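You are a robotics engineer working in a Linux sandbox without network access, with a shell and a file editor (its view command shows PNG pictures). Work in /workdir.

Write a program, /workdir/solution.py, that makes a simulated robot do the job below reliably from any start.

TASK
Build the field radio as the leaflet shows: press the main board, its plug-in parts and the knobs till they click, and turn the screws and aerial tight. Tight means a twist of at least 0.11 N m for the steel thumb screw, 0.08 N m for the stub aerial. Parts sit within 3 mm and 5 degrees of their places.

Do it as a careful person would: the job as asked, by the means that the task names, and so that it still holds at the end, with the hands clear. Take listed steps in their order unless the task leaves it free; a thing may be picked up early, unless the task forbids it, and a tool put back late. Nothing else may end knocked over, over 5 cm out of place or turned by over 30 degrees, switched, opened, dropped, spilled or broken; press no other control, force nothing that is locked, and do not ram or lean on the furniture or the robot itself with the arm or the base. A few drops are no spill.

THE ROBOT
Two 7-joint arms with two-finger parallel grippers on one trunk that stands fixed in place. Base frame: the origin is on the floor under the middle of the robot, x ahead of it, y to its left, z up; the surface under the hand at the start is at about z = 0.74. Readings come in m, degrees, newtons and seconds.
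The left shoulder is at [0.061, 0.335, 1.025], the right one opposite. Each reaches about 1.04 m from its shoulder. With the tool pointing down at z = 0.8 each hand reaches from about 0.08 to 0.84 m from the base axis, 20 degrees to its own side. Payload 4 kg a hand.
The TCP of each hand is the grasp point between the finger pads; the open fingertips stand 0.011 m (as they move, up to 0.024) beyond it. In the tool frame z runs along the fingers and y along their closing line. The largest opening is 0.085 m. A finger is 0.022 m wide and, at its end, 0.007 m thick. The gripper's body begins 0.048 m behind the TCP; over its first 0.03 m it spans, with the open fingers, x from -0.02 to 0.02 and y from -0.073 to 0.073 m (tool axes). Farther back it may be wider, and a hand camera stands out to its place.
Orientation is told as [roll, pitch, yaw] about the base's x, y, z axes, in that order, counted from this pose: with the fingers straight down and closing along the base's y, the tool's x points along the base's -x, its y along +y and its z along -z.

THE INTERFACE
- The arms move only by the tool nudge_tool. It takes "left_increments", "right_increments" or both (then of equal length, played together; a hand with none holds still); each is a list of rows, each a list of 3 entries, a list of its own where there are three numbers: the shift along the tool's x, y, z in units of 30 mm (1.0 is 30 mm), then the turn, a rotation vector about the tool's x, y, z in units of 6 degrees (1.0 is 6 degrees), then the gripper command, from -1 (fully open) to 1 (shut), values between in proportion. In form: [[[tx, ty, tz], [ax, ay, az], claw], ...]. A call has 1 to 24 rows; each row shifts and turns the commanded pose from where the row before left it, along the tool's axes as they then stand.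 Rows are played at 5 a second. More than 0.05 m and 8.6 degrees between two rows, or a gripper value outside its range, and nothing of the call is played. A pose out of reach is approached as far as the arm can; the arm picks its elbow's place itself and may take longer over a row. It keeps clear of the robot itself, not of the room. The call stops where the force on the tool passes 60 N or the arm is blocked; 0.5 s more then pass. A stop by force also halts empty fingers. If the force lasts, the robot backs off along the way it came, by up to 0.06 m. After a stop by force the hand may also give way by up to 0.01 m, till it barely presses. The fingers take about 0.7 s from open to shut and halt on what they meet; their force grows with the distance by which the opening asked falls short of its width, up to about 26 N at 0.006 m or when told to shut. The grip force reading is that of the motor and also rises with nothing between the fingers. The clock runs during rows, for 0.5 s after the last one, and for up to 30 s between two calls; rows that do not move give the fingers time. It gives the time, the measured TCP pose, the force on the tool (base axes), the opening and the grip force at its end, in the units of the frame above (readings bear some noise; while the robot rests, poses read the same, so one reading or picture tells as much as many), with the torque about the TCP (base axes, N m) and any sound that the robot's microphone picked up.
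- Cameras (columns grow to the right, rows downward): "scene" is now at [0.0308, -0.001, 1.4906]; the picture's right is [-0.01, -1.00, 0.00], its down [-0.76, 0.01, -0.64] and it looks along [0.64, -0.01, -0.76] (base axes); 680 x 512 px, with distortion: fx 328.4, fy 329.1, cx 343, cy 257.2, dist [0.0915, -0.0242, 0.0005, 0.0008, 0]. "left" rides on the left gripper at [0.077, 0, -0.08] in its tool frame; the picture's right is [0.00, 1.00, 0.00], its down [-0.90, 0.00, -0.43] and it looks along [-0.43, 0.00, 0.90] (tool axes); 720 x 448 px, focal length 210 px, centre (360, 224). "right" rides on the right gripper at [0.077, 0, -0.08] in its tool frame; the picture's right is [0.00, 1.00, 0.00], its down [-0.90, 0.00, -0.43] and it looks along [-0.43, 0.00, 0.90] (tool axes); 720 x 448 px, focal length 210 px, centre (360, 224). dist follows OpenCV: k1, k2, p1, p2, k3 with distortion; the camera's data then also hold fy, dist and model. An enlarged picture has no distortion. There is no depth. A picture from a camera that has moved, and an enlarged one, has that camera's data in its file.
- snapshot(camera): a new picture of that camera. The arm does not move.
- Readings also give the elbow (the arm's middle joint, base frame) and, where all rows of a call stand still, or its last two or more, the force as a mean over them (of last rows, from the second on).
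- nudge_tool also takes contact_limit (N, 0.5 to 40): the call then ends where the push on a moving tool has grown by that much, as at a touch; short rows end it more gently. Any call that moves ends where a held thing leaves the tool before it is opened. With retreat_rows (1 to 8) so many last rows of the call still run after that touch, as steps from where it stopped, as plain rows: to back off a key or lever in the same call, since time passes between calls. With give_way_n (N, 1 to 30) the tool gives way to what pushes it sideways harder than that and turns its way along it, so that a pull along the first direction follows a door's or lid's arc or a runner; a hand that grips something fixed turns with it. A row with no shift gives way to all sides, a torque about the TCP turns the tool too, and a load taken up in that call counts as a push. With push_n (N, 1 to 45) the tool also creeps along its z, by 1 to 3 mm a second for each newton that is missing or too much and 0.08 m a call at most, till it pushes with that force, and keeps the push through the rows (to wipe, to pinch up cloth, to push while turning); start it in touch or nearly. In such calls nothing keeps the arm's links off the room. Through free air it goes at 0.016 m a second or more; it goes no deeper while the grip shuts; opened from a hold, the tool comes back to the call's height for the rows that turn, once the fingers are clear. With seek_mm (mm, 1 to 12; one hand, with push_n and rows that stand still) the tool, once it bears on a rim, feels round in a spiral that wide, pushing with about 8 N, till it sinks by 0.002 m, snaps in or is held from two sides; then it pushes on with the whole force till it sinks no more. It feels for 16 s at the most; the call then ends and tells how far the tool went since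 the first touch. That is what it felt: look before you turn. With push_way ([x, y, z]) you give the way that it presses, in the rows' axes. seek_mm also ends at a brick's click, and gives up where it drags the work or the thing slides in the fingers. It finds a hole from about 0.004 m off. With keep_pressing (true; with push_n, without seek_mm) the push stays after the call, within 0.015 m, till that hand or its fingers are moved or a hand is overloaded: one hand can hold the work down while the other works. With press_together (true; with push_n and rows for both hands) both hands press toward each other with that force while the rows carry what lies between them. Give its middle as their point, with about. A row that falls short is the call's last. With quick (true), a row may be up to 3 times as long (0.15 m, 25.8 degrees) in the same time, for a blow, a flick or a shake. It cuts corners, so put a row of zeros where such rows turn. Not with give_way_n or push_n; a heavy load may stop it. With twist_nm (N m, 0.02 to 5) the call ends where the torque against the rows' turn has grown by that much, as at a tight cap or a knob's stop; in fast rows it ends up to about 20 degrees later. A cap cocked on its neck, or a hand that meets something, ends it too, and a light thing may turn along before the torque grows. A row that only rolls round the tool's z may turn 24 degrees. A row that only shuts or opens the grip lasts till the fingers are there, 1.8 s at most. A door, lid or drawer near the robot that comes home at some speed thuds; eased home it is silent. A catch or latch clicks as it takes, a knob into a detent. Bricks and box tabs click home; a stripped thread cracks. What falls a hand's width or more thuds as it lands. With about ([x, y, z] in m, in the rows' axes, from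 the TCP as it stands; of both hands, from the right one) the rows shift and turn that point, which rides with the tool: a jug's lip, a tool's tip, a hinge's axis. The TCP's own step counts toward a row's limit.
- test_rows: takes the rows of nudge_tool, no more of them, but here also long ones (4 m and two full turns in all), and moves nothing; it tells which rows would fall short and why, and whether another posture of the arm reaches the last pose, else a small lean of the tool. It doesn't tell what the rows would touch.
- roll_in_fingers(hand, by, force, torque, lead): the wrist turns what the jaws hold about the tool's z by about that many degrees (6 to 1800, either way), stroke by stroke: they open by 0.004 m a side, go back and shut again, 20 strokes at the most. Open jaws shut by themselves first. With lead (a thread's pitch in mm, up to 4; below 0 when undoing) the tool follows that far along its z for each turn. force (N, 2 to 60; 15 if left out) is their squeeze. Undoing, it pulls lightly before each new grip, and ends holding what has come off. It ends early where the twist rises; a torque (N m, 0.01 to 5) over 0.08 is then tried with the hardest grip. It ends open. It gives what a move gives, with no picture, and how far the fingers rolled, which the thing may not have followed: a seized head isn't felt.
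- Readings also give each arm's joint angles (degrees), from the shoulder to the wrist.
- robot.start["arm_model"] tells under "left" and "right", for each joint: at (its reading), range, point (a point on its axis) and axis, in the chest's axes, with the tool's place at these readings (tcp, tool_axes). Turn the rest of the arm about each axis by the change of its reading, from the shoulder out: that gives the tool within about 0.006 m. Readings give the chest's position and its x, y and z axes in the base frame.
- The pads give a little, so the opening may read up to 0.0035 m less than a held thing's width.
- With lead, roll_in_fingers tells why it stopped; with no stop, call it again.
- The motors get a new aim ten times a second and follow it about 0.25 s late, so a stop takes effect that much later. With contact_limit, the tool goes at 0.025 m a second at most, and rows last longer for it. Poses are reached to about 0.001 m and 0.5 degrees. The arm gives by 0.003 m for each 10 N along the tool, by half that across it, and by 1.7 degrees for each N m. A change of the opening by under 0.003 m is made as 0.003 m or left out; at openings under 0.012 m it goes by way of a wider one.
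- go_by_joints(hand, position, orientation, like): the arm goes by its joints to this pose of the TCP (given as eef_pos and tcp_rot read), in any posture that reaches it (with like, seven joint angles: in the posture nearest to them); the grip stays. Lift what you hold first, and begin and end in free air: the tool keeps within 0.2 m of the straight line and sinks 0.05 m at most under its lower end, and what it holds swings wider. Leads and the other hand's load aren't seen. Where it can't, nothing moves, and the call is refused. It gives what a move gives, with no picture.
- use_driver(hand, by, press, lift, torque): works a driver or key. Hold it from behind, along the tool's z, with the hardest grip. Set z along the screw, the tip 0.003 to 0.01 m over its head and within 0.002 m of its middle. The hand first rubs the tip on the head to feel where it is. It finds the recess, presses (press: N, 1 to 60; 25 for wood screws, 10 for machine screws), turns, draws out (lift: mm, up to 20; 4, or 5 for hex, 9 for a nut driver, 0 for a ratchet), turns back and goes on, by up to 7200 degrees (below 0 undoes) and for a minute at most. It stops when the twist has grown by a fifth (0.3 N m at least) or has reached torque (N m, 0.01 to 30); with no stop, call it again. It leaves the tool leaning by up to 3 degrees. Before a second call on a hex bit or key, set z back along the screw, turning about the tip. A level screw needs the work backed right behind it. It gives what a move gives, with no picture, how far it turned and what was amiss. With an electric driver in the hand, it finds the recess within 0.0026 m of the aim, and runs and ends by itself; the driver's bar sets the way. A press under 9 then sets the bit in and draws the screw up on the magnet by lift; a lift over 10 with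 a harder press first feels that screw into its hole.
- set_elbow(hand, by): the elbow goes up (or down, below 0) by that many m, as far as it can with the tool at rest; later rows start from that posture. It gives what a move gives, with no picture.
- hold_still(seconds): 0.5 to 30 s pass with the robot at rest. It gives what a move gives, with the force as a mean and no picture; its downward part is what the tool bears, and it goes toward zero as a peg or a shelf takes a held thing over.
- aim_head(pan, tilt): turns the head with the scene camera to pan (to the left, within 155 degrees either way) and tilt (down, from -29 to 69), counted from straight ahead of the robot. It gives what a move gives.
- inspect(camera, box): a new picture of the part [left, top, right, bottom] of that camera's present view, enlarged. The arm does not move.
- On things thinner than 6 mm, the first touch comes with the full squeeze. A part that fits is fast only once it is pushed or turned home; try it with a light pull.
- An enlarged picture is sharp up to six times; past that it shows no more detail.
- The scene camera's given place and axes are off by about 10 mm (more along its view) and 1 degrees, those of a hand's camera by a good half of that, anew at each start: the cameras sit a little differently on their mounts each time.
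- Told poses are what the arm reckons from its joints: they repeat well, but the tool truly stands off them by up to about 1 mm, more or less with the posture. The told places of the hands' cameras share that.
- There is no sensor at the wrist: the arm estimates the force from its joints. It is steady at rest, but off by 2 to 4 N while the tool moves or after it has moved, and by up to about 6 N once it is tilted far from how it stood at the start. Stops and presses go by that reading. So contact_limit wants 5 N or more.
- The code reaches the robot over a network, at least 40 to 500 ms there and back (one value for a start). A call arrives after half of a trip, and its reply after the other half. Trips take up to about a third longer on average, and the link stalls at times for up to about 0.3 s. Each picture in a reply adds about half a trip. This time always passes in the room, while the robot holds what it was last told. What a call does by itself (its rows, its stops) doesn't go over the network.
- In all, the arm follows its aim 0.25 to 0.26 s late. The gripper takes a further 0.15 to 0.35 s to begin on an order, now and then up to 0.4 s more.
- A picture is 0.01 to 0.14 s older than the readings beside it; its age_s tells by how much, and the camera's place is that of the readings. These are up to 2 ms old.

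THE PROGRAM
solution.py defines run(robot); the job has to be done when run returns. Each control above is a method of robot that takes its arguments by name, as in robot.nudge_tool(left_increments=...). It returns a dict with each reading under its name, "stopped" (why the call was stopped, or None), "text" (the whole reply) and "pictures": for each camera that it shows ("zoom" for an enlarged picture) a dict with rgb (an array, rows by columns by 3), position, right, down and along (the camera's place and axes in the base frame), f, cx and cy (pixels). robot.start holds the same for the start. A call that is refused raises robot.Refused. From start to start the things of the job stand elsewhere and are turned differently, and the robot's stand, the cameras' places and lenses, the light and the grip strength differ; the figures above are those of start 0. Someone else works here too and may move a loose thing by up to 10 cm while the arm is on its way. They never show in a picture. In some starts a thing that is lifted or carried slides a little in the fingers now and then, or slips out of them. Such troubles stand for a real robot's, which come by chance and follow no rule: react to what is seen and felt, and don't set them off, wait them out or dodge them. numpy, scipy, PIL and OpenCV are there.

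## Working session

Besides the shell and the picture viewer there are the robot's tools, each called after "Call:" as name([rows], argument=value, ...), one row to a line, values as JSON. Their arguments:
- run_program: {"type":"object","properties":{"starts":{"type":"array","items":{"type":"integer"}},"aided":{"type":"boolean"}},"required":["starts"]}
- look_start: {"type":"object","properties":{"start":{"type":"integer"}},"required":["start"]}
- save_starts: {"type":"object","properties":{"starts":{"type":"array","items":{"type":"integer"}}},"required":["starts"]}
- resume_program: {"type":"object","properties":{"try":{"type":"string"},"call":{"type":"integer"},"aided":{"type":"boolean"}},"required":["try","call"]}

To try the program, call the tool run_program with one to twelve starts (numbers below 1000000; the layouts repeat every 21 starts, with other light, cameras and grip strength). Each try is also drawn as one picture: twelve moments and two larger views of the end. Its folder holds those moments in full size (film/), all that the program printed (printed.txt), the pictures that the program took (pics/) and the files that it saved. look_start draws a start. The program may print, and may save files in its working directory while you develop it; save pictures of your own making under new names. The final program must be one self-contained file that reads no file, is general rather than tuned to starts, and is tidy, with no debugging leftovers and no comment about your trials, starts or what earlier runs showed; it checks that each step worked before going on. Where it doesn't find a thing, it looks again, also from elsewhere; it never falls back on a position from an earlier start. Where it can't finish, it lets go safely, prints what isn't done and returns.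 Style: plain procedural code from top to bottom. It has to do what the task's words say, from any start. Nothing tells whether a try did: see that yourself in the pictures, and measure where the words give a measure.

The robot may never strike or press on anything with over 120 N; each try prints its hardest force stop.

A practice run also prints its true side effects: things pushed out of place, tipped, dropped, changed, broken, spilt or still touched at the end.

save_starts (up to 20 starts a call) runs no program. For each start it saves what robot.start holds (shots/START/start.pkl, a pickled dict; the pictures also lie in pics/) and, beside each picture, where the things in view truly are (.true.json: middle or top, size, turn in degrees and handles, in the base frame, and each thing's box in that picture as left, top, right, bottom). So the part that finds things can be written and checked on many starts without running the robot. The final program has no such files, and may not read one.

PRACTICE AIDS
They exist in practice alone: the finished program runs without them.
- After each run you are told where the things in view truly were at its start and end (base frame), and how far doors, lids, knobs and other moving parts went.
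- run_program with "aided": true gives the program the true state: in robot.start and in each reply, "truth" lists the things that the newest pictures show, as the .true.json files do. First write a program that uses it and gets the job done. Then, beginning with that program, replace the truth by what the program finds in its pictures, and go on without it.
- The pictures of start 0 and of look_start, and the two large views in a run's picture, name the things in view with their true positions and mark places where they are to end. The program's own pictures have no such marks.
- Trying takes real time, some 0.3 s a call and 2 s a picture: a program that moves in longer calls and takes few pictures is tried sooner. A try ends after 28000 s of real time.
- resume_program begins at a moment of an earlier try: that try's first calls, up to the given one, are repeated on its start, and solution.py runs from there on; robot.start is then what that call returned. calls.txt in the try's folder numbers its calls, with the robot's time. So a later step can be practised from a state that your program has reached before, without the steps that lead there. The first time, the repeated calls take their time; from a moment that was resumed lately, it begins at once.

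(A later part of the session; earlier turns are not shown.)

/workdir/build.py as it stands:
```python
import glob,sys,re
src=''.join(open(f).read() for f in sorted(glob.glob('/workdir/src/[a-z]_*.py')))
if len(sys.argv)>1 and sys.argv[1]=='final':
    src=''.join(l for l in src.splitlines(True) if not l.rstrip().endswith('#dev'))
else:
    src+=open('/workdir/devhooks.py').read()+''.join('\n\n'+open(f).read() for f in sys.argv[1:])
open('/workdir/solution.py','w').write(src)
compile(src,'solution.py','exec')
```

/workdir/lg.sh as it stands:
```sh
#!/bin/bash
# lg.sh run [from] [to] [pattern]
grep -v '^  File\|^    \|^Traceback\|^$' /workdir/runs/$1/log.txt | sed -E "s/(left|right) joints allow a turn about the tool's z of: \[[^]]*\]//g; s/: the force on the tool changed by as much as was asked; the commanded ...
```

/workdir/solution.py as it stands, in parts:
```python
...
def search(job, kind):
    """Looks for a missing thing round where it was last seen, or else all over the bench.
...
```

```bash
cd /workdir && for r in 029_start2118 029_start2139 029_start2102 029_start2106; do echo "== $r"; W=170 ./lg.sh $r 0 9999 "pick|FEED|SOUGHT|set down" | awk '{ $2="";$3=""; print}' | cut -c1-90 | sed -E 's/ spare.*//; s/ off.*//' | paste -sd'|' | cut -c1-5000; done
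```

```text
== 029_start2118
[82   pick board left short 0.3 width 17.7 17.5 lean 1.0|[92   FEED board short 0.8 rim 4.5 lean 1.0|[106   pick processor left short 0.0 width 40 40.2 lean 10.0|[116   FEED processor short 6.0 rim 7 lean 10.0|[117   SOUGHT short -0.3|[141   pick tuner right short -0.1 width 21.0 20.7 lean 5.0|[148   set down, short -0.2|[161   pick tuner left short -0.6 width 30.0 30.0 lean 0.0|[171   FEED tuner short 5.5 rim 7 lean 1.0|[194   pick display right short -0.7 width 28 28.1 lean 20.0|[231   pick display left short -0.5 width 22 21.8 lean 0.0|[241   FEED display short 5.6 rim 7 lean 0.0|[242   SOUGHT short 0.6|[268   pick crystal right short -0.6 width 21 20.7 lean 30.0|[275   set down, short -1.1|[288   pick crystal left short -0.8 width 21 20.7 lean 0.0|[298   FEED crystal short 1.1 rim 7 lean 0.0|[320   pick buzzer left short 0.1 width 15 14.8 lean 0.0|[330   FEED buzzer short 0.6 rim 7 lean 0.0|[344   pick battery left short -0.4 width 48 48.0 lean 0.0|[355   FEED battery short 0.0 rim 6.8 lean 0.0|[368   pick shield left short -0.8 width 40 40.2 lean 0.0|[375   set down, short -1.4|[385   pick shield left short 0.4 width 40 40.2 lean 0.0|[395   FEED shield short 1.8 rim 3.9 lean 1.0|[423   pick lid left short -0.3 width 12.2 13.3 lean 10.0|[431   FEED lid short 0.4 rim 4 lean 10.0|[445   pick screw left short -0.1 width 20 19.5 lean 18.0|[476   pick screw right short -0.2 width 20 19.5 lean 30.0|[483   set down, short -0.2|[497   pick screw right short -0.3 width 20 19.5 lean 40.0|[508   FEED screw short 8.5 rim 9 lean 50.0|[509   SOUGHT short -0.6|[523   pick screw left short -0.2 width 20 19.5 lean 0.0|[533   FEED screw short 2.4 rim 8.7 lean 1.0|[550   pick screw right short -0.5 width 20 19.5 lean 40.0|[561   FEED screw short 0.0 rim 9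 lean 50.0|[574   pick screw left short -0.3 width 20 19.5 lean 0.0|[583   FEED screw short 7.2 rim 8.7 lean 1.0|[584   SOUGHT short 7.2|[599   pick screw left short 0.1 width 20 19.5 lean 50.0|[607   set down, short 0.0|[631   pick screw left short 0.4 width 20 19.5 lean 50.0|[639   set down, short 0.5|[652   pick screw right short -0.0 width 20 19.5 lean 40.0|[663   FEED screw short 0.6 rim 9 lean 49.0|[676   pick screw left short 0.1 width 20 19.5 lean 0.0|[686   FEED screw short 5.9 rim 8.7 lean 0.0|[702   pick screw right short 0.3 width 20 19.5 lean 30.0|[714   FEED screw short 2.1 rim 9 lean 60.0|[727   pick screw left short -0.3 width 20 19.5 lean 5.0|[737   FEED screw short 4.6 rim 8.7 lean 5.0|[755   pick knob right short -0.9 width 22.3 21.8 lean 20.0|[765   FEED knob short 8.0 rim 9.5 lean 20.0|[788   pick knob left short -0.6 width 22.3 21.8 lean 0.0|[798   FEED knob short 1.7 rim 9.5 lean 0.0|[812   pick knob left short -0.0 width 22.3 21.8 lean 40.0|[820   set down, short -0.8|[834   pick knob left short -0.4 width 22.3 21.5 lean 60.0|[844   FEED knob short 8.7 rim 9.5 lean 30.0|[845   SOUGHT short 1.4|[859   pick aerial left short 0.1 width 14 14.8 lean 13.0|[869   FEED aerial short 5.2 rim 7 lean 12.0
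== 029_start2139
[81   pick board left short -0.9 width 17.7 17.6 lean 0.0|[91   FEED board short 4.2 rim 4.5 lean 1.0|[92   SOUGHT short 0.6|[106   pick processor left short 0.2 width 40 40.0 lean 10.0|[116   FEED processor short 6.4 rim 7 lean 10.0|[117   SOUGHT short 0.7|[142   pick tuner right short -0.4 width 21.0 21.1 lean 5.0|[149   set down, short -0.3|[162   pick tuner left short 0.1 width 30.0 30.1 lean 0.0|[172   FEED tuner short 6.0 rim 7 lean 0.0|[173   SOUGHT short 0.7|[196   pick display right short -0.1 width 28 28.0 lean 20.0|[203   set down, short -0.7|[216   pick display left short 0.5 width 22 22.4 lean 0.0|[226   FEED display short 9.6 rim 7 lean 1.0|[227   SOUGHT short 0.6|[261   pick crystal right short -0.5 width 21 21.1 lean 20.0|[268   set down, short -0.7|[282   pick crystal left short 0.3 width 21 20.8 lean 60.0|[293   FEED crystal short 1.5 rim 7 lean 30.0|[315   pick buzzer left short -0.0 width 15 14.7 lean 0.0|[325   FEED buzzer short 5.0 rim 7 lean 0.0|[339   pick battery left short 0.4 width 48 48.0 lean 0.0|[368   pick battery left short -0.3 width 48 48.0 lean 0.0|[378   FEED battery short -0.6 rim 6.8 lean 1.0|[392   pick shield left short 0.7 width 40 40.0 lean 4.0|[402   FEED shield short 0.6 rim 3.9 lean 6.0|[430   pick lid left short -0.5 width 12.2 13.1 lean 11.0|[439   FEED lid short 0.3 rim 4 lean 10.0|[455   pick screw right short 0.3 width 20 19.5 lean 30.0|[466   FEED screw short 0.7 rim 9 lean 61.0|[479   pick screw left short 0.7 width 20 19.5 lean 0.0|[489   FEED screw short 5.9 rim 8.7 lean 0.0|[506   pick screw right short -0.2 width 20 19.5 lean 40.0|[517   FEED screw short 0.1 rim 9 lean 50.0|[530   pick screw left short -1.0 width 20 20.0 lean 0.0|[540   FEED screw short 4.1 rim 8.7 lean 1.0|[568   pick screw left short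 -0.3 width 20 19.5 lean 33.0|[575   set down, short -1.0|[589   pick screw right short -0.6 width 20 19.5 lean 40.0|[599   FEED screw short -0.0 rim 9 lean 50.0|[612   pick screw left short -0.5 width 20 19.5 lean 0.0|[622   FEED screw short 7.2 rim 8.7 lean 0.0|[657   pick screw left short -1.0 width 20 20.0 lean 0.0|[664   set down, short -0.9|[690   pick screw left short -0.4 width 20 19.5 lean 0.0|[696   set down, short -0.9|[707   pick screw left short -0.1 width 20 19.5 lean 50.0|[714   set down, short -0.1|[727   pick screw right short -0.3 width 20 19.5 lean 40.0|[738   FEED screw short 7.2 rim 9 lean 50.0|[752   pick screw left short -1.0 width 20 20.0 lean 5.0|[762   FEED screw short 7.1 rim 8.7 lean 5.0|[777   pick knob left short -0.9 width 22.3 21.6 lean 20.0|[787   FEED knob short 9.2 rim 9.5 lean 21.0|[788   SOUGHT short 1.7|[802   pick knob left short -0.5 width 22.3 21.6 lean 0.0|[812   FEED knob short 8.4 rim 9.5 lean 0.0|[813   SOUGHT short 1.3|[828   pick knob left short -0.1 width 22.3 21.6 lean 60.0|[835   set down, short -1.0|[848   pick knob right short 0.0 width 22.3 21.6 lean 50.0|[858   FEED knob short 7.8 rim 9.5 lean 40.0|[882   pick aerial left short 0.0 width 14 14.7 lean 13.0|[915   pick aerial left short -1.1 width 14 14.7 lean 42.0|[923   set down, short -0.1|[934   pick aerial left short -0.2 width 14 14.7 lean 0.0|[944   FEED aerial short 4.8 rim 7 lean 0.0
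== 029_start2102
[82   pick board left short 0.3 width 17.7 17.5 lean 0.0|[92   FEED board short 0.7 rim 4.5 lean 1.0|[148   pick processor right short -0.5 width 24 22.1 lean 18.0|[155   set down, short 1.6|[173   pick processor left short -0.5 width 24 24.0 lean 1.0|[179   set down, short 0.5|[190   pick processor left short -0.4 width 40 40.0 lean 0.0|[200   FEED processor short 5.5 rim 7 lean 1.0|[201   SOUGHT short -0.1|[223   pick tuner right short 0.7 width 30.0 30.0 lean 40.0|[231   set down, short -1.1|[244   pick tuner left short 0.3 width 30.0 30.0 lean 22.0|[251   set down, short -0.2|[263   pick tuner left short -0.2 width 18.0 18.0 lean 58.0|[273   FEED tuner short 5.1 rim 7 lean 5.0|[297   pick display right short -0.9 width 28 28.1 lean 20.0|[307   FEED display short 5.8 rim 7 lean 20.0|[308   SOUGHT short 0.2|[339   pick crystal right short -0.4 width 16 16.3 lean 10.0|[346   set down, short -0.3|[358   pick crystal right short 1.0 width 21 21.1 lean 60.0|[368   FEED crystal short 1.0 rim 7 lean 29.0|[392   pick buzzer left short -0.1 width 15 14.9 lean 20.0|[402   FEED buzzer short 2.0 rim 7 lean 20.0|[416   pick battery left short -0.1 width 48 48.0 lean 0.0|[426   FEED battery short -0.0 rim 6.8 lean 0.0|[440   pick shield left short 1.4 width 40 40.0 lean 10.0|[450   FEED shield short 2.7 rim 3.9 lean 9.0|[451   SOUGHT short -0.6|[487   pick lid left short 0.0 width 12.2 12.7 lean 5.0|[496   FEED lid short -0.2 rim 4 lean 6.0|[519   pick screw left short 0.6 width 20 19.6 lean 30.0|[531   FEED screw short 2.1 rim 9 lean 60.0|[544   pick screw right short -0.4 width 20 19.6 lean 2.0|[554   FEED screw short 5.5 rim 8.7 lean 1.0|[568   pick screw right short -0.0 width 20 19.6 lean 33.0|[575   set down, short 1.6|[588   pick screw left short 0.3 width 20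 19.6 lean 40.0|[599   FEED screw short -0.8 rim 9 lean 50.0|[610   pick screw left short -0.1 width 20 19.9 lean 0.0|[620   FEED screw short 5.9 rim 8.7 lean 0.0|[636   pick screw right short 0.8 width 20 19.6 lean 40.0|[647   FEED screw short -0.1 rim 9 lean 50.0|[660   pick screw left short 0.5 width 20 19.6 lean 0.0|[690   pick screw left short -0.7 width 20 19.6 lean 30.0|[701   FEED screw short 1.1 rim 9 lean 60.0|[712   pick screw left short 0.2 width 20 19.9 lean 0.0|[722   FEED screw short 3.7 rim 8.7 lean 1.0|[736   pick screw left short -0.2 width 20 19.9 lean 10.0|[746   FEED screw short 5.2 rim 8.7 lean 11.0|[761   pick knob left short 0.1 width 22.3 22.1 lean 0.0|[771   FEED knob short 1.7 rim 9.5 lean 1.0|[785   pick knob left short -0.3 width 22.3 21.6 lean 0.0|[795   FEED knob short 7.6 rim 9.5 lean 1.0|[811   pick knob right short -0.2 width 22.3 21.6 lean 0.0|[818   set down, short -0.6|[830   pick knob right short -0.4 width 22.3 21.6 lean 50.0|[841   FEED knob short 0.8 rim 9.5 lean 40.0|[856   pick aerial right short 0.6 width 14 14.9 lean 10.0|[866   FEED aerial short 5.0 rim 7 lean 10.0
== 029_start2106
[82   pick board left short 0.7 width 17.7 17.5 lean 0.0|[92   FEED board short 1.0 rim 4.5 lean 1.0|[106   pick processor left short -0.2 width 40 39.9 lean 10.0|[116   FEED processor short 7.7 rim 7 lean 10.0|[117   SOUGHT short 1.9|[139   pick tuner left short 0.2 width 14.7 15.6 lean 17.0|[146   set down, short 0.4|[157   pick tuner left short -0.3 width 30.0 30.0 lean 0.0|[167   FEED tuner short 5.7 rim 7 lean 0.0|[168   SOUGHT short 0.4|[192   pick display right short -0.2 width 22 22.0 lean 26.0|[199   set down, short 0.5|[212   pick display left short -1.2 width 34 33.8 lean 0.0|[222   FEED display short 5.5 rim 7 lean 1.0|[245   pick crystal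 right short 0.2 width 21 20.9 lean 10.0|[252   set down, short -0.5|[267   pick crystal left short 0.3 width 21 20.9 lean 60.0|[274   set down, short -0.4|[285   pick crystal left short -0.1 width 21 20.9 lean 5.0|[296   FEED crystal short 0.6 rim 7 lean 5.0|[322   pick buzzer left short -0.1 width 15 14.8 lean 28.0|[333   FEED buzzer short 1.5 rim 7 lean 27.0|[347   pick battery left short 0.0 width 48 47.9 lean 0.0|[357   FEED battery short 0.5 rim 6.8 lean 0.0|[371   pick shield left short 0.5 width 40 40.3 lean 38.0|[378   set down, short 0.4|[389   pick shield left short 0.4 width 40 39.9 lean 0.0|[399   FEED shield short 1.1 rim 3.9 lean 1.0|[426   pick lid left short 0.4 width 12.2 12.9 lean 10.0|[435   FEED lid short 1.1 rim 4 lean 9.0|[453   pick screw right short -0.1 width 20 20.1 lean 42.0|[465   FEED screw short 1.3 rim 9 lean 50.0|[478   pick screw left short 0.4 width 20 19.8 lean 0.0|[488   FEED screw short 3.6 rim 8.7 lean 0.0|[513   pick screw left short -0.1 width 20 20.1 lean 52.0|[552   pick screw left short -0.0 width 20 20.1 lean 40.0|[564   FEED screw short -0.5 rim 9 lean 50.0|[575   pick screw left short -0.8 width 20 20.1 lean 0.0|[585   FEED screw short 6.0 rim 8.7 lean 0.0|[616   pick screw right short 0.5 width 20 19.8 lean 15.0|[626   FEED screw short 0.9 rim 9 lean 50.0|[639   pick screw left short 0.1 width 20 20.1 lean 0.0|[673   pick screw left short 0.1 width 20 20.1 lean 0.0|[682   FEED screw short 6.3 rim 8.7 lean 0.0|[696   pick screw left short 1.2 width 20 20.1 lean 10.0|[706   FEED screw short 7.8 rim 8.7 lean 11.0|[707   SOUGHT short 7.5|[721   pick knob left short 0.1 width 22.3 21.7 lean 0.0|[731   FEED knob short 8.4 rim 9.5 lean 1.0|[732   SOUGHT short 1.5|[747   pick knob left short -0.3 width 22.3 21.7 lean 0.0|[757   FEED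 knob short 8.5 rim 9.5 lean 0.0|[758   SOUGHT short 1.3|[771   pick knob left short -0.1 width 22.3 21.7 lean 0.0|[781   FEED knob short 8.5 rim 9.5 lean 0.0|[782   SOUGHT short 1.4|[796   pick aerial left short -0.1 width 14 14.8 lean 20.0|[803   set down, short 0.8|[813   pick aerial left short 0.3 width 14 14.8 lean 0.0|[823   FEED aerial short 5.7 rim 7 lean 0.0|[824   SOUGHT short 4.9
```

```bash
cd /workdir && python build.py final && python - <<'EOF'
t=open('runs/029_start2118/texts.txt').read()
import re
B=re.split(r'\n(?=\d+ [a-z_]+ \{)',t)
for b in B[124:130]:
    print(b.split('\n')[0][:90], re.search(r'left_eef_pos: (\[.*?\])',b) and re.search(r'left_eef_pos: (\[.*?\])',b).group(1), re.search(r'left_gripper_width: ([\d.]+)',b) and re.search(r'left_gripper_width: ([\d.]+)',b).group(1))
EOF
sed -n 1,385p solution.py
```

```text
125 nudge_tool {'contact_limit': 6} time: 224.4 [0.7181, 0.25, 0.7997] 0.0
126 nudge_tool {'push_n': 34} time: 226.8 [0.7181, 0.25, 0.7989] 0.0
127 nudge_tool {} time: 228.5 [0.7135, 0.2503, 0.8107] 0.0
128 nudge_tool {} time: 229.9 [0.7144, 0.251, 0.8394] 0.0
129 test_rows {} every row is in reach None None
130 nudge_tool {} time: 235.8 [0.3977, 0.5176, 1.0206] 0.0
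import functools
import itertools
import re

import cv2
import numpy as np
from scipy.optimize import least_squares
from scipy.spatial import ConvexHull
from scipy.spatial.transform import Rotation

cv2.setNumThreads(1)


# ---------------------------------------------------------------- poses (4 x 4, mm and degrees)

X, Y, Z = np.eye(3)
ROUND = 24


def unit(v):
    return np.asarray(v) / np.maximum(np.linalg.norm(v, axis=-1, keepdims=True), 1e-12)


def pose(position=(0, 0, 0), axes=np.eye(3)):
    """A pose, or a stack of them."""
    T = np.zeros(np.broadcast_shapes(np.shape(position)[:-1], np.shape(axes)[:-2]) + (4, 4))
    T[..., :3, :3] = axes
    T[..., :3, 3] = position
    T[..., 3, 3] = 1
    return T


def shift(x=0.0, y=0.0, z=0.0):
    return pose((x, y, z))


def turn(rotvec):
    return pose(axes=Rotation.from_rotvec(rotvec, degrees=True).as_matrix())


def inverse(T):
    back = np.swapaxes(T[..., :3, :3], -1, -2)
    return pose(-(back @ T[..., :3, 3:])[..., 0], back)


def apply(T, points):
    points = np.asarray(points, float)
    return points @ np.swapaxes(T[..., :3, :3], -1, -2) + (T[..., None, :3, 3] if T.ndim > 2 and points.ndim > 1 else T[..., :3, 3])


def rotvec_of(T):
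    return Rotation.from_matrix(T[..., :3, :3]).as_rotvec(degrees=True)


def angle_between(a, b):
    return np.degrees(np.arccos(np.clip(np.sum(unit(a) * unit(b), -1), -1, 1)))


def swing(a, b):
    """The shortest rotation that takes direction a to direction b."""
    axis = np.cross(a, b) + 1e-9 * np.cross(a, (0.8, 0.6, 0.1))
    return turn(unit(axis) * np.asarray(angle_between(a, b))[..., None])


def about(T, point):
    """T carried out about a point instead of the origin."""
    return pose(point) @ T @ pose(-np.asarray(point))


def step_of(six):
    return pose(six[:3]) @ turn(six[3:])


def gap(A, B):
    """Distance and angle between two poses."""
    return np.linalg.norm(A[..., :3, 3] - B[..., :3, 3], axis=-1), np.linalg.norm(rotvec_of(inverse(A) @ B), axis=-1)


def spin(degrees):
    return turn(np.multiply.outer(degrees, Z))


def wrapped(degrees):
    return (degrees + 180) % 360 - 180


# ---------------------------------------------------------------- solids and models

def prism(outline, z0, z1):
    return np.array([(x, y, z) for z in (z0, z1) for x, y in outline])


def box(w, d, z0, z1, x=0.0, y=0.0):
    return prism([(x + i * w / 2, y + j * d / 2) for i in (-1, 1) for j in (-1, 1)], z0, z1)


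def wedge(near, far, d, z0, z1, x=0.0):
    """A trapezoid prism, as the keyed plugs and sockets are."""
    return prism([(x + i * w / 2, y) for i in (-1, 1) for w, y in ((near, -d / 2), (far, d / 2))], z0, z1)


def lathe(profile, x=0.0, y=0.0, sides=32):
    """A turned shape from (diameter, height) pairs."""
    a = np.arange(sides) * 2 * np.pi / sides
    return np.vstack([np.c_[x + d / 2 * np.cos(a), y + d / 2 * np.sin(a), np.full(sides, z)] for d, z in profile])


def rod(d, z0, z1, x=0.0, y=0.0, sides=32):
    return lathe([(d, z0), (d, z1)], x, y, sides)


def rounded(w, d, z0, z1, r, x=0.0, y=0.0):
    corners = box(w - 2 * r, d - 2 * r, z0 + r, z1 - r, x, y)
    octant = unit(np.array([v for v in itertools.product(range(4), repeat=3) if sum(v) == 3], float))
    return np.vstack([c + r * octant * np.sign(c - corners.mean(0)) for c in corners])


def solid(points, material, hollow=None, ribbed=False):
    """A convex solid, less an optional convex hollow."""
    return {'hull': ConvexHull(points), 'material': material, 'ribbed': ribbed,
            'hollow': None if hollow is None else ConvexHull(hollow)}


def carried(s, T):
    """A solid moved to a pose."""
    return solid(apply(T, s['hull'].points), s['material'], s['hollow'] and apply(T, s['hollow'].points), s['ribbed'])


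def planes_of(hull):
    return hull.equations[np.unique(hull.equations.round(4) + 0.0, axis=0, return_index=True)[1]]


def edge_samples(hull, spacing):
    """Points along a hull's edges, each with its tangent and the normals of its two faces."""
    segments = []
    for i, (corners, neighbours) in enumerate(zip(hull.simplices, hull.neighbors)):
        for k, j in enumerate(neighbours):
            if j > i and hull.equations[i, :3] @ hull.equations[j, :3] < 0.9999:
                segments.append([*hull.points[np.delete(corners, k)], hull.equations[i, :3], hull.equations[j, :3]])
    a, b, n1, n2 = np.array(segments).transpose(1, 0, 2)
    length = np.linalg.norm(b - a, axis=1)
    ends = np.cumsum(length)
    s = np.arange(spacing / 2, ends[-1], spacing)
    i = np.searchsorted(ends, s)
    return np.stack([b[i] + (a - b)[i] * ((ends[i] - s) / length[i])[:, None], unit(b - a)[i], n1[i], n2[i]], 1)


def face_samples(hull, spacing):
    """Points spread evenly over a hull's faces, each with its normal."""
    a, b, c = hull.points[hull.simplices].transpose(1, 0, 2)
    ends = np.cumsum(np.linalg.norm(np.cross(b - a, c - a), axis=1) / 2)
    s = np.arange(spacing ** 2 / 2, ends[-1], spacing ** 2)
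    i = np.searchsorted(ends, s)
    u, v = (np.arange(len(s))[:, None] * [0.754878, 0.569840] % 1).T
    u, v = np.where(u + v > 1, [1 - u, 1 - v], [u, v])
    return np.stack([a[i] + (b - a)[i] * u[:, None] + (c - a)[i] * v[:, None], hull.equations[i, :3]], 1)


def model(solids, spacing=1.0, fold=1, usual=(0,), dots=()):
    """Solids with what the cameras and the planner need of them.

    fold is how often the shape repeats about z; usual lists the tilts at which it likes to lie; dots are small marks on its top.
    """
    edges, faces, materials, ribbed, edge_owner, shapes = [], [], [], [], [], []
    for k, s in enumerate(solids):
        outer = planes_of(s['hull'])
        inner = None if s['hollow'] is None else planes_of(s['hollow'])
        shapes.append((outer, inner, s['hull'].points.mean(0), np.ptp(s['hull'].points, axis=0)))
        e, f = edge_samples(s['hull'], spacing), face_samples(s['hull'], 2 * spacing)
        if inner is not None:
            e = np.vstack([e, edge_samples(s['hollow'], spacing) * np.array([1, 1, -1, -1])[:, None]])
            walls = face_samples(s['hollow'], 2 * spacing) * np.array([1, -1])[:, None]
            walls = walls[depth_in(outer, walls[:, 0]) > 0.05]
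            f = np.vstack([f[depth_in(inner, f[:, 0]) < -0.05], walls])
        for other in solids[k + 1:]:
            if other['hollow'] is None:
                f = f[depth_in(planes_of(other['hull']), f[:, 0] + 0.03 * f[:, 1]) < 0]
        edges.append(e)
        faces.append(f)
        edge_owner += [k] * len(e)
        materials += [s['material']] * len(f)
        ribbed.extend(s['ribbed'] & (np.abs(f[:, 1, 2]) < 0.1) & (depth_in(outer, f[:, 0]) < 0.1))
    corners = np.vstack([s['hull'].points for s in solids])
    edges = np.vstack(edges)
    return {'solids': solids, 'shapes': shapes, 'spacing': spacing, 'edges': edges, 'edge_owner': np.array(edge_owner),
            'smooth': np.sum(edges[:, 2] * edges[:, 3], 1) > 0.75, 'faces': np.vstack(faces),
            'materials': np.array(materials), 'ribbed': np.array(ribbed), 'usual': np.array(usual),
            'dots': np.reshape(dots, (-1, 3)), 'corners': corners[ConvexHull(corners).vertices],
            'middle': (corners.min(0) + corners.max(0)) / 2, 'size': np.ptp(corners, axis=0), 'fold': fold, 'aspects': {}}


def depth_in(planes, points):
    return -(points @ planes[:, :3].T + planes[:, 3]).max(1)


def inside(m, points, grow):
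    """Which points lie in a model's solids."""
    return np.any([(depth_in(outer, points) > -grow) & (inner is None or depth_in(inner, points) < grow)
                   for outer, inner, _, _ in m['shapes']], 0)


def crossing(planes, points, eye, grow):
    """From where to where the lines from the points to the eye run inside a convex shape."""
    a = points @ planes[:, :3].T + (planes[:, 3] - grow)
    b = planes[:, :3] @ eye + (planes[:, 3] - grow)
    t = a / (a - b + 1e-12)
    return np.where(a > b, t, 0).max(1).clip(0), np.where(a <= b, t, 1).min(1).clip(max=1)


def hidden_by(m, points, eye, grow=-0.08):
    """Which points the model hides from the eye; all in the model's frame."""
    hidden = np.zeros(len(points), bool)
    rays = unit(points - eye)
    for outer, inner, middle, size in m['shapes']:
        off = np.linalg.norm(np.cross(middle - eye, rays), axis=1)
        i = np.flatnonzero(~hidden & (off < 0.75 * np.linalg.norm(size) + grow))
        if len(i):
            t0, t1 = crossing(outer, points[i], eye, grow)
            blocked = t0 < t1
            if inner is not None:
                h0, h1 = crossing(inner, points[i], eye, -grow)
                blocked &= (h0 > t0) | (h1 < t1)
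            hidden[i] = blocked
    return hidden


def visible_edges(m, eye):
    point, _, n1, n2 = m['edges'].transpose(1, 0, 2)
    a, b = np.sum(n1 * (eye - point), 1) > 0, np.sum(n2 * (eye - point), 1) > 0
    seen = np.where(m['smooth'], a != b, a | b)
    seen[seen] = ~hidden_by(m, point[seen], eye)
    return seen


def visible_faces(m, eye):
    point, normal = m['faces'].transpose(1, 0, 2)
    facing = np.sum(normal * unit(eye - point), 1).clip(0)
    seen = np.flatnonzero(facing > 0)
    facing[seen[hidden_by(m, point[seen], eye)]] = 0
    return facing


# ---------------------------------------------------------------- the radio's parts (mm; x to the right, y to the back)

CORNERS = [(-100, 50), (100, 50), (-100, -50), (100, -50)]
SHAFTS = [(-58, -38), (-8, -38), (42, -38)]
BOARD_HOLES = [(-74, -23), (-74, 23), (74, -23), (74, 23)]
BOARD_AT = (-12, 10)
BAY_AT = (87, 0)
STUD_AT = (82, 8)
BAR_HOLES = (-90, -30, 30, 90)


def case_solids():
    solids = [solid(box(220, 120, 0, 36), 'olive', box(214, 114, 3, 36)),
              solid(box(31.4, 53.4, 3, 11, *BAY_AT), 'black', box(27.4, 49.4, 3, 11, *BAY_AT))]
    solids += [solid(rod(14, 3, 36, x, y), 'olive', rod(6.4, 20, 36, x, y)) for x, y in CORNERS]
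    for x, y in np.sign(CORNERS):
        solids += [solid(box(8, 30, 0, 13, 114.3 * x, 53.3 * y), 'wood'), solid(box(22, 8, 0, 13, 99 * x, 64.3 * y), 'wood')]
    for x, y in SHAFTS:
        solids += [solid(rod(15.2, 3, 21, x, y), 'metal'), solid(lathe([(6, 21), (6, 50), (4.4, 51)], x, y), 'metal')]
    for x, y in BOARD_HOLES:
        x, y = x + BOARD_AT[0], y + BOARD_AT[1]
        solids += [solid(rod(7.2, 3, 9, x, y), 'metal'), solid(lathe([(3.7, 9), (3.7, 14), (1.7, 15)], x, y), 'metal')]
    return solids


def board_solids():
    top = 1.6
    solids = [solid(box(160, 56, 0, top), 'green'),
              solid(box(34.4, 44.4, top, 5.5, -52, 0), 'metal', box(30.6, 40.6, top, 5.5, -52, 0)),
              solid(wedge(21, 13, 11.7, top, 9.6, -52), 'red', wedge(15.5, 10.5, 7.5, top, 9.6, -52)),
              solid(wedge(23.5, 16.5, 12.7, top, 9.6, -18), 'blue', wedge(18.3, 13.7, 8.5, top, 9.6, -18)),
              solid(box(11.7, 17.7, top, 9.6, 5), 'grey', box(7.5, 13.5, top, 9.6, 5)),
              solid(box(11.7, 11.7, top, 9.6, 25), 'black', box(7.5, 7.5, top, 9.6, 25)),
              solid(wedge(31, 22, 11.7, top, 9.6, 56), 'purple', wedge(25.5, 19.5, 7.5, top, 9.6, 56))]
    return solids + [solid(rod(4.5, top - 0.05, top, x, y), 'hole') for x, y in BOARD_HOLES]


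def lid_solids():
    top = 7
    solids = [solid(box(220, 120, 4, top), 'olive', box(34, 22, 4, top, 44, 10)),
              solid(rounded(85, 12.2, 25.5, 37, 2.5, -21, 10), 'black'),
              solid(apply(shift(*STUD_AT) @ spin(30), rod(13.4, top, 10, sides=6)), 'brass'), solid(rod(6, 10, 17, *STUD_AT), 'metal')]
    solids += [solid(rod(9, top, 25, x, 10), 'olive') for x in (-56, 14)]
    solids += [solid(rod(7, top - 0.05, top, x, y), 'hole') for x, y in CORNERS]
    return solids + [solid(rod(9, top - 0.05, top, x, y), 'hole') for x, y in SHAFTS]


def plug(near, far, d):
    return solid(np.vstack([wedge(near - 1.3, far - 1.3, d - 1.3, 0, 0), wedge(near, far, d, 1, 7)]), 'black')


def holder(w, d):
    return model([solid(box(w + 10, d + 10, 0, 12), 'black', box(w + 2, d + 2, 0, 12))], fold=2)


MODELS = {
    'mat': model([solid(box(860, 340, -12, 0), 'mat')], 6),
    'bar': model([solid(box(200, 20, 0, 12), 'black')] + [solid(rod(7, 11.95, 12, x), 'hole') for x in BAR_HOLES], 1.5, 2),
    'tuner holder': holder(15, 7),
    'processor holder': holder(18, 8),
    'display holder': holder(25, 7),
    'crystal holder': holder(7, 13),
    'buzzer holder': holder(7, 7),
    'case': model(case_solids(), 2.5),
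    'board': model(board_solids(), 1.5),
    'lid': model(lid_solids(), 2.5),
    'tuner': model([plug(15, 10, 7), solid(box(21, 30, 7, 8.6), 'red'),
                    solid(box(14.7, 18, 8.6, 15.6), 'metal')],
                   dots=[(1.2, 12.7, 8.6), (6.3, 12.7, 8.6), (-8.1, 12.6, 8.6), (8.1, 10.8, 8.6), (-8.1, 10.6, 8.6)]),
    'processor': model([plug(18, 13, 8), solid(box(24, 40, 7, 8.6), 'blue'),
                        solid(box(16, 16, 8.6, 11, 0, 8), 'black'), solid(box(18, 9, 8.6, 16.6, 0, -12), 'black')]),
    'display': model([plug(25, 19, 7), solid(box(38, 28, 7, 8.6), 'purple'),
                      solid(box(34, 22, 8.6, 17.6), 'black'), solid(box(29, 15, 17.6, 17.8), 'screen')],
                     dots=[(2, 11.8, 8.6), (16.4, -11.9, 8.6)]),
    'crystal': model([plug(7, 7, 13), solid(rounded(13, 21, 7, 16, 2), 'metal')], fold=2, usual=(70, 90)),
    'buzzer': model([plug(7, 7, 7), solid(lathe([(15, 7), (15, 17.4), (14, 18)]), 'black'),
                     solid(rod(2.8, 18, 18.1), 'brass')], fold=4, usual=(0, 90, 180), dots=[(0, 0, 18.1)]),
    'battery': model([solid(rounded(26, 48, 0, 18, 2.5), 'orange'),
                      solid(rounded(26.1, 21.3, -0.05, 18.05, 2.5).clip((-99, -8.15, -99), (99, 8.15, 99)), 'black')], fold=2, usual=(0, 90)),
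    'shield': model([solid(box(30, 40, 0, 21), 'metal', box(28, 38, 0, 20))], fold=2,
                    dots=[(x, y, 21) for x in (-8, 0, 8) for y in (-12, -4, 4, 12)]),
    'screw': model([solid(lathe([(4, 0), (6, 1), (6, 9)]), 'steel'), solid(rod(11.6, 9, 15), 'steel'),
                    solid(lathe([(18.8, 15), (20, 15.6), (20, 24.4), (18.8, 25)]), 'steel', ribbed=True)], fold=ROUND, usual=(0, 65, 90, 180)),
    'knob': model([solid(lathe([(22.3, 0.1), (22.3, 15), (19, 17)]), 'black', rod(8, 0.1, 12), True),
                   solid(rod(22.3, 0, 0.1), 'steel', rod(8, 0, 0.1)), solid(rod(15.2, 17, 17.1), 'metal')], fold=ROUND, usual=(0, 90, 180)),
    'aerial': model([solid(rod(15, 0, 11.5), 'brass'), solid(lathe([(14, 11.5), (14, 45), (9, 92), (7, 95)]), 'black')], 1.5, ROUND),
}

# A thin mast could slip between the points by which the hand is checked for collisions, so it gets a wider berth.
BULK = {**MODELS, 'aerial': model([solid(lathe([(15, 0), (15, 20), (30, 55), (30, 99)]), 'black')], 5)}


# ---------------------------------------------------------------- the gripper (tool frame)

def fingertip(opening):
    """How far the fingertips stand beyond the TCP."""
    return np.sqrt(57.5 ** 2 - (opening / 2 - 5.5) ** 2) - 33.1


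def slab(half_width, outline, side=1):
    """A plate of the finger linkage, from its (y, z) outline."""
    return np.array([(x, side * y, z) for x in (-half_width, half_width) for y, z in outline])


def pad_solids(opening):
    tip = fingertip(opening)
    outline = [(side * x, tip - z) for side in (-1, 1) for x, z in ((11, 37.5), (11, 5), (10.3, 2.5), (8.5, 0.7), (6, 0))]
    return [solid(np.array([(x, side * (opening / 2 + y), z) for x, z in outline for y in layer]), material)
            for side in (-1, 1) for layer, material in (((0, 1.5), 'black'), ((1.5, 7), 'grey'))]


def finger_solids(opening):
    y, z = opening / 2, fingertip(opening)
    crank = np.radians(45.6 * (1 - opening / 85) - 7)
    cy, cz = 30.6 + 31.7 * np.cos(crank), -83.5 + 31.7 * np.sin(crank)
    back = [(y + 7, z - 5), (y + 11, z - 5), (y + 13.5, z - 10), (y + 14, z - 38), (y + 7, z - 38)]
    knuckle = [(y + 1, z - 46), (y + 3, z - 39), (y + 13, z - 38), (y + 15, z - 45), (20, -82), (6, -78)]
    link = [(y + 12, z - 34), (y + 28, z - 44), (y + 33, z - 51), (cy + 7, cz), (cy, cz - 7), (25, -90)]
    return [solid(slab(half, outline, side), 'black') for side in (-1, 1)
            for half, outline in ((7.5, back), (19.5, knuckle), (16, link))]


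def body_solids():
    return [solid(box(60, 50, -80, -62), 'black'), solid(rod(78, -150, -72, sides=16), 'black'),
            solid(rod(94, -355, -145, sides=16), 'white'), solid(box(34, 30, -114, -78, 84), 'black'),
            solid(box(50, 14, -125, -95, 55), 'black'), solid(box(30, 36, -132, -83, -47), 'black'),
            solid(box(50, 94, -205, -140, 62), 'white')]


@functools.cache
def gripper_points(opening):
    """Points on the fingers' ends (closely set) and on the rest of the hand, for collision checks."""
    def skin(solids, spacing):
        return np.vstack([s['hull'].points for s in solids] + [edge_samples(s['hull'], spacing)[:, 0] for s in solids]
                         + [face_samples(s['hull'], 1.5 * spacing)[:, 0] for s in solids])

    def thinned(points, cell):
        return points[np.unique(np.round(points / cell), axis=0, return_index=True)[1]]

    fingers = finger_solids(opening)
    near = thinned(skin(pad_solids(opening) + fingers[::3], 2.5), 1.5)
    far = thinned(skin(fingers[1::3] + fingers[2::3], 7), 6)
    return near[near[:, 2] > fingertip(opening) - 30], np.vstack([far, thinned(skin(body_solids(), 14), 10)])
```

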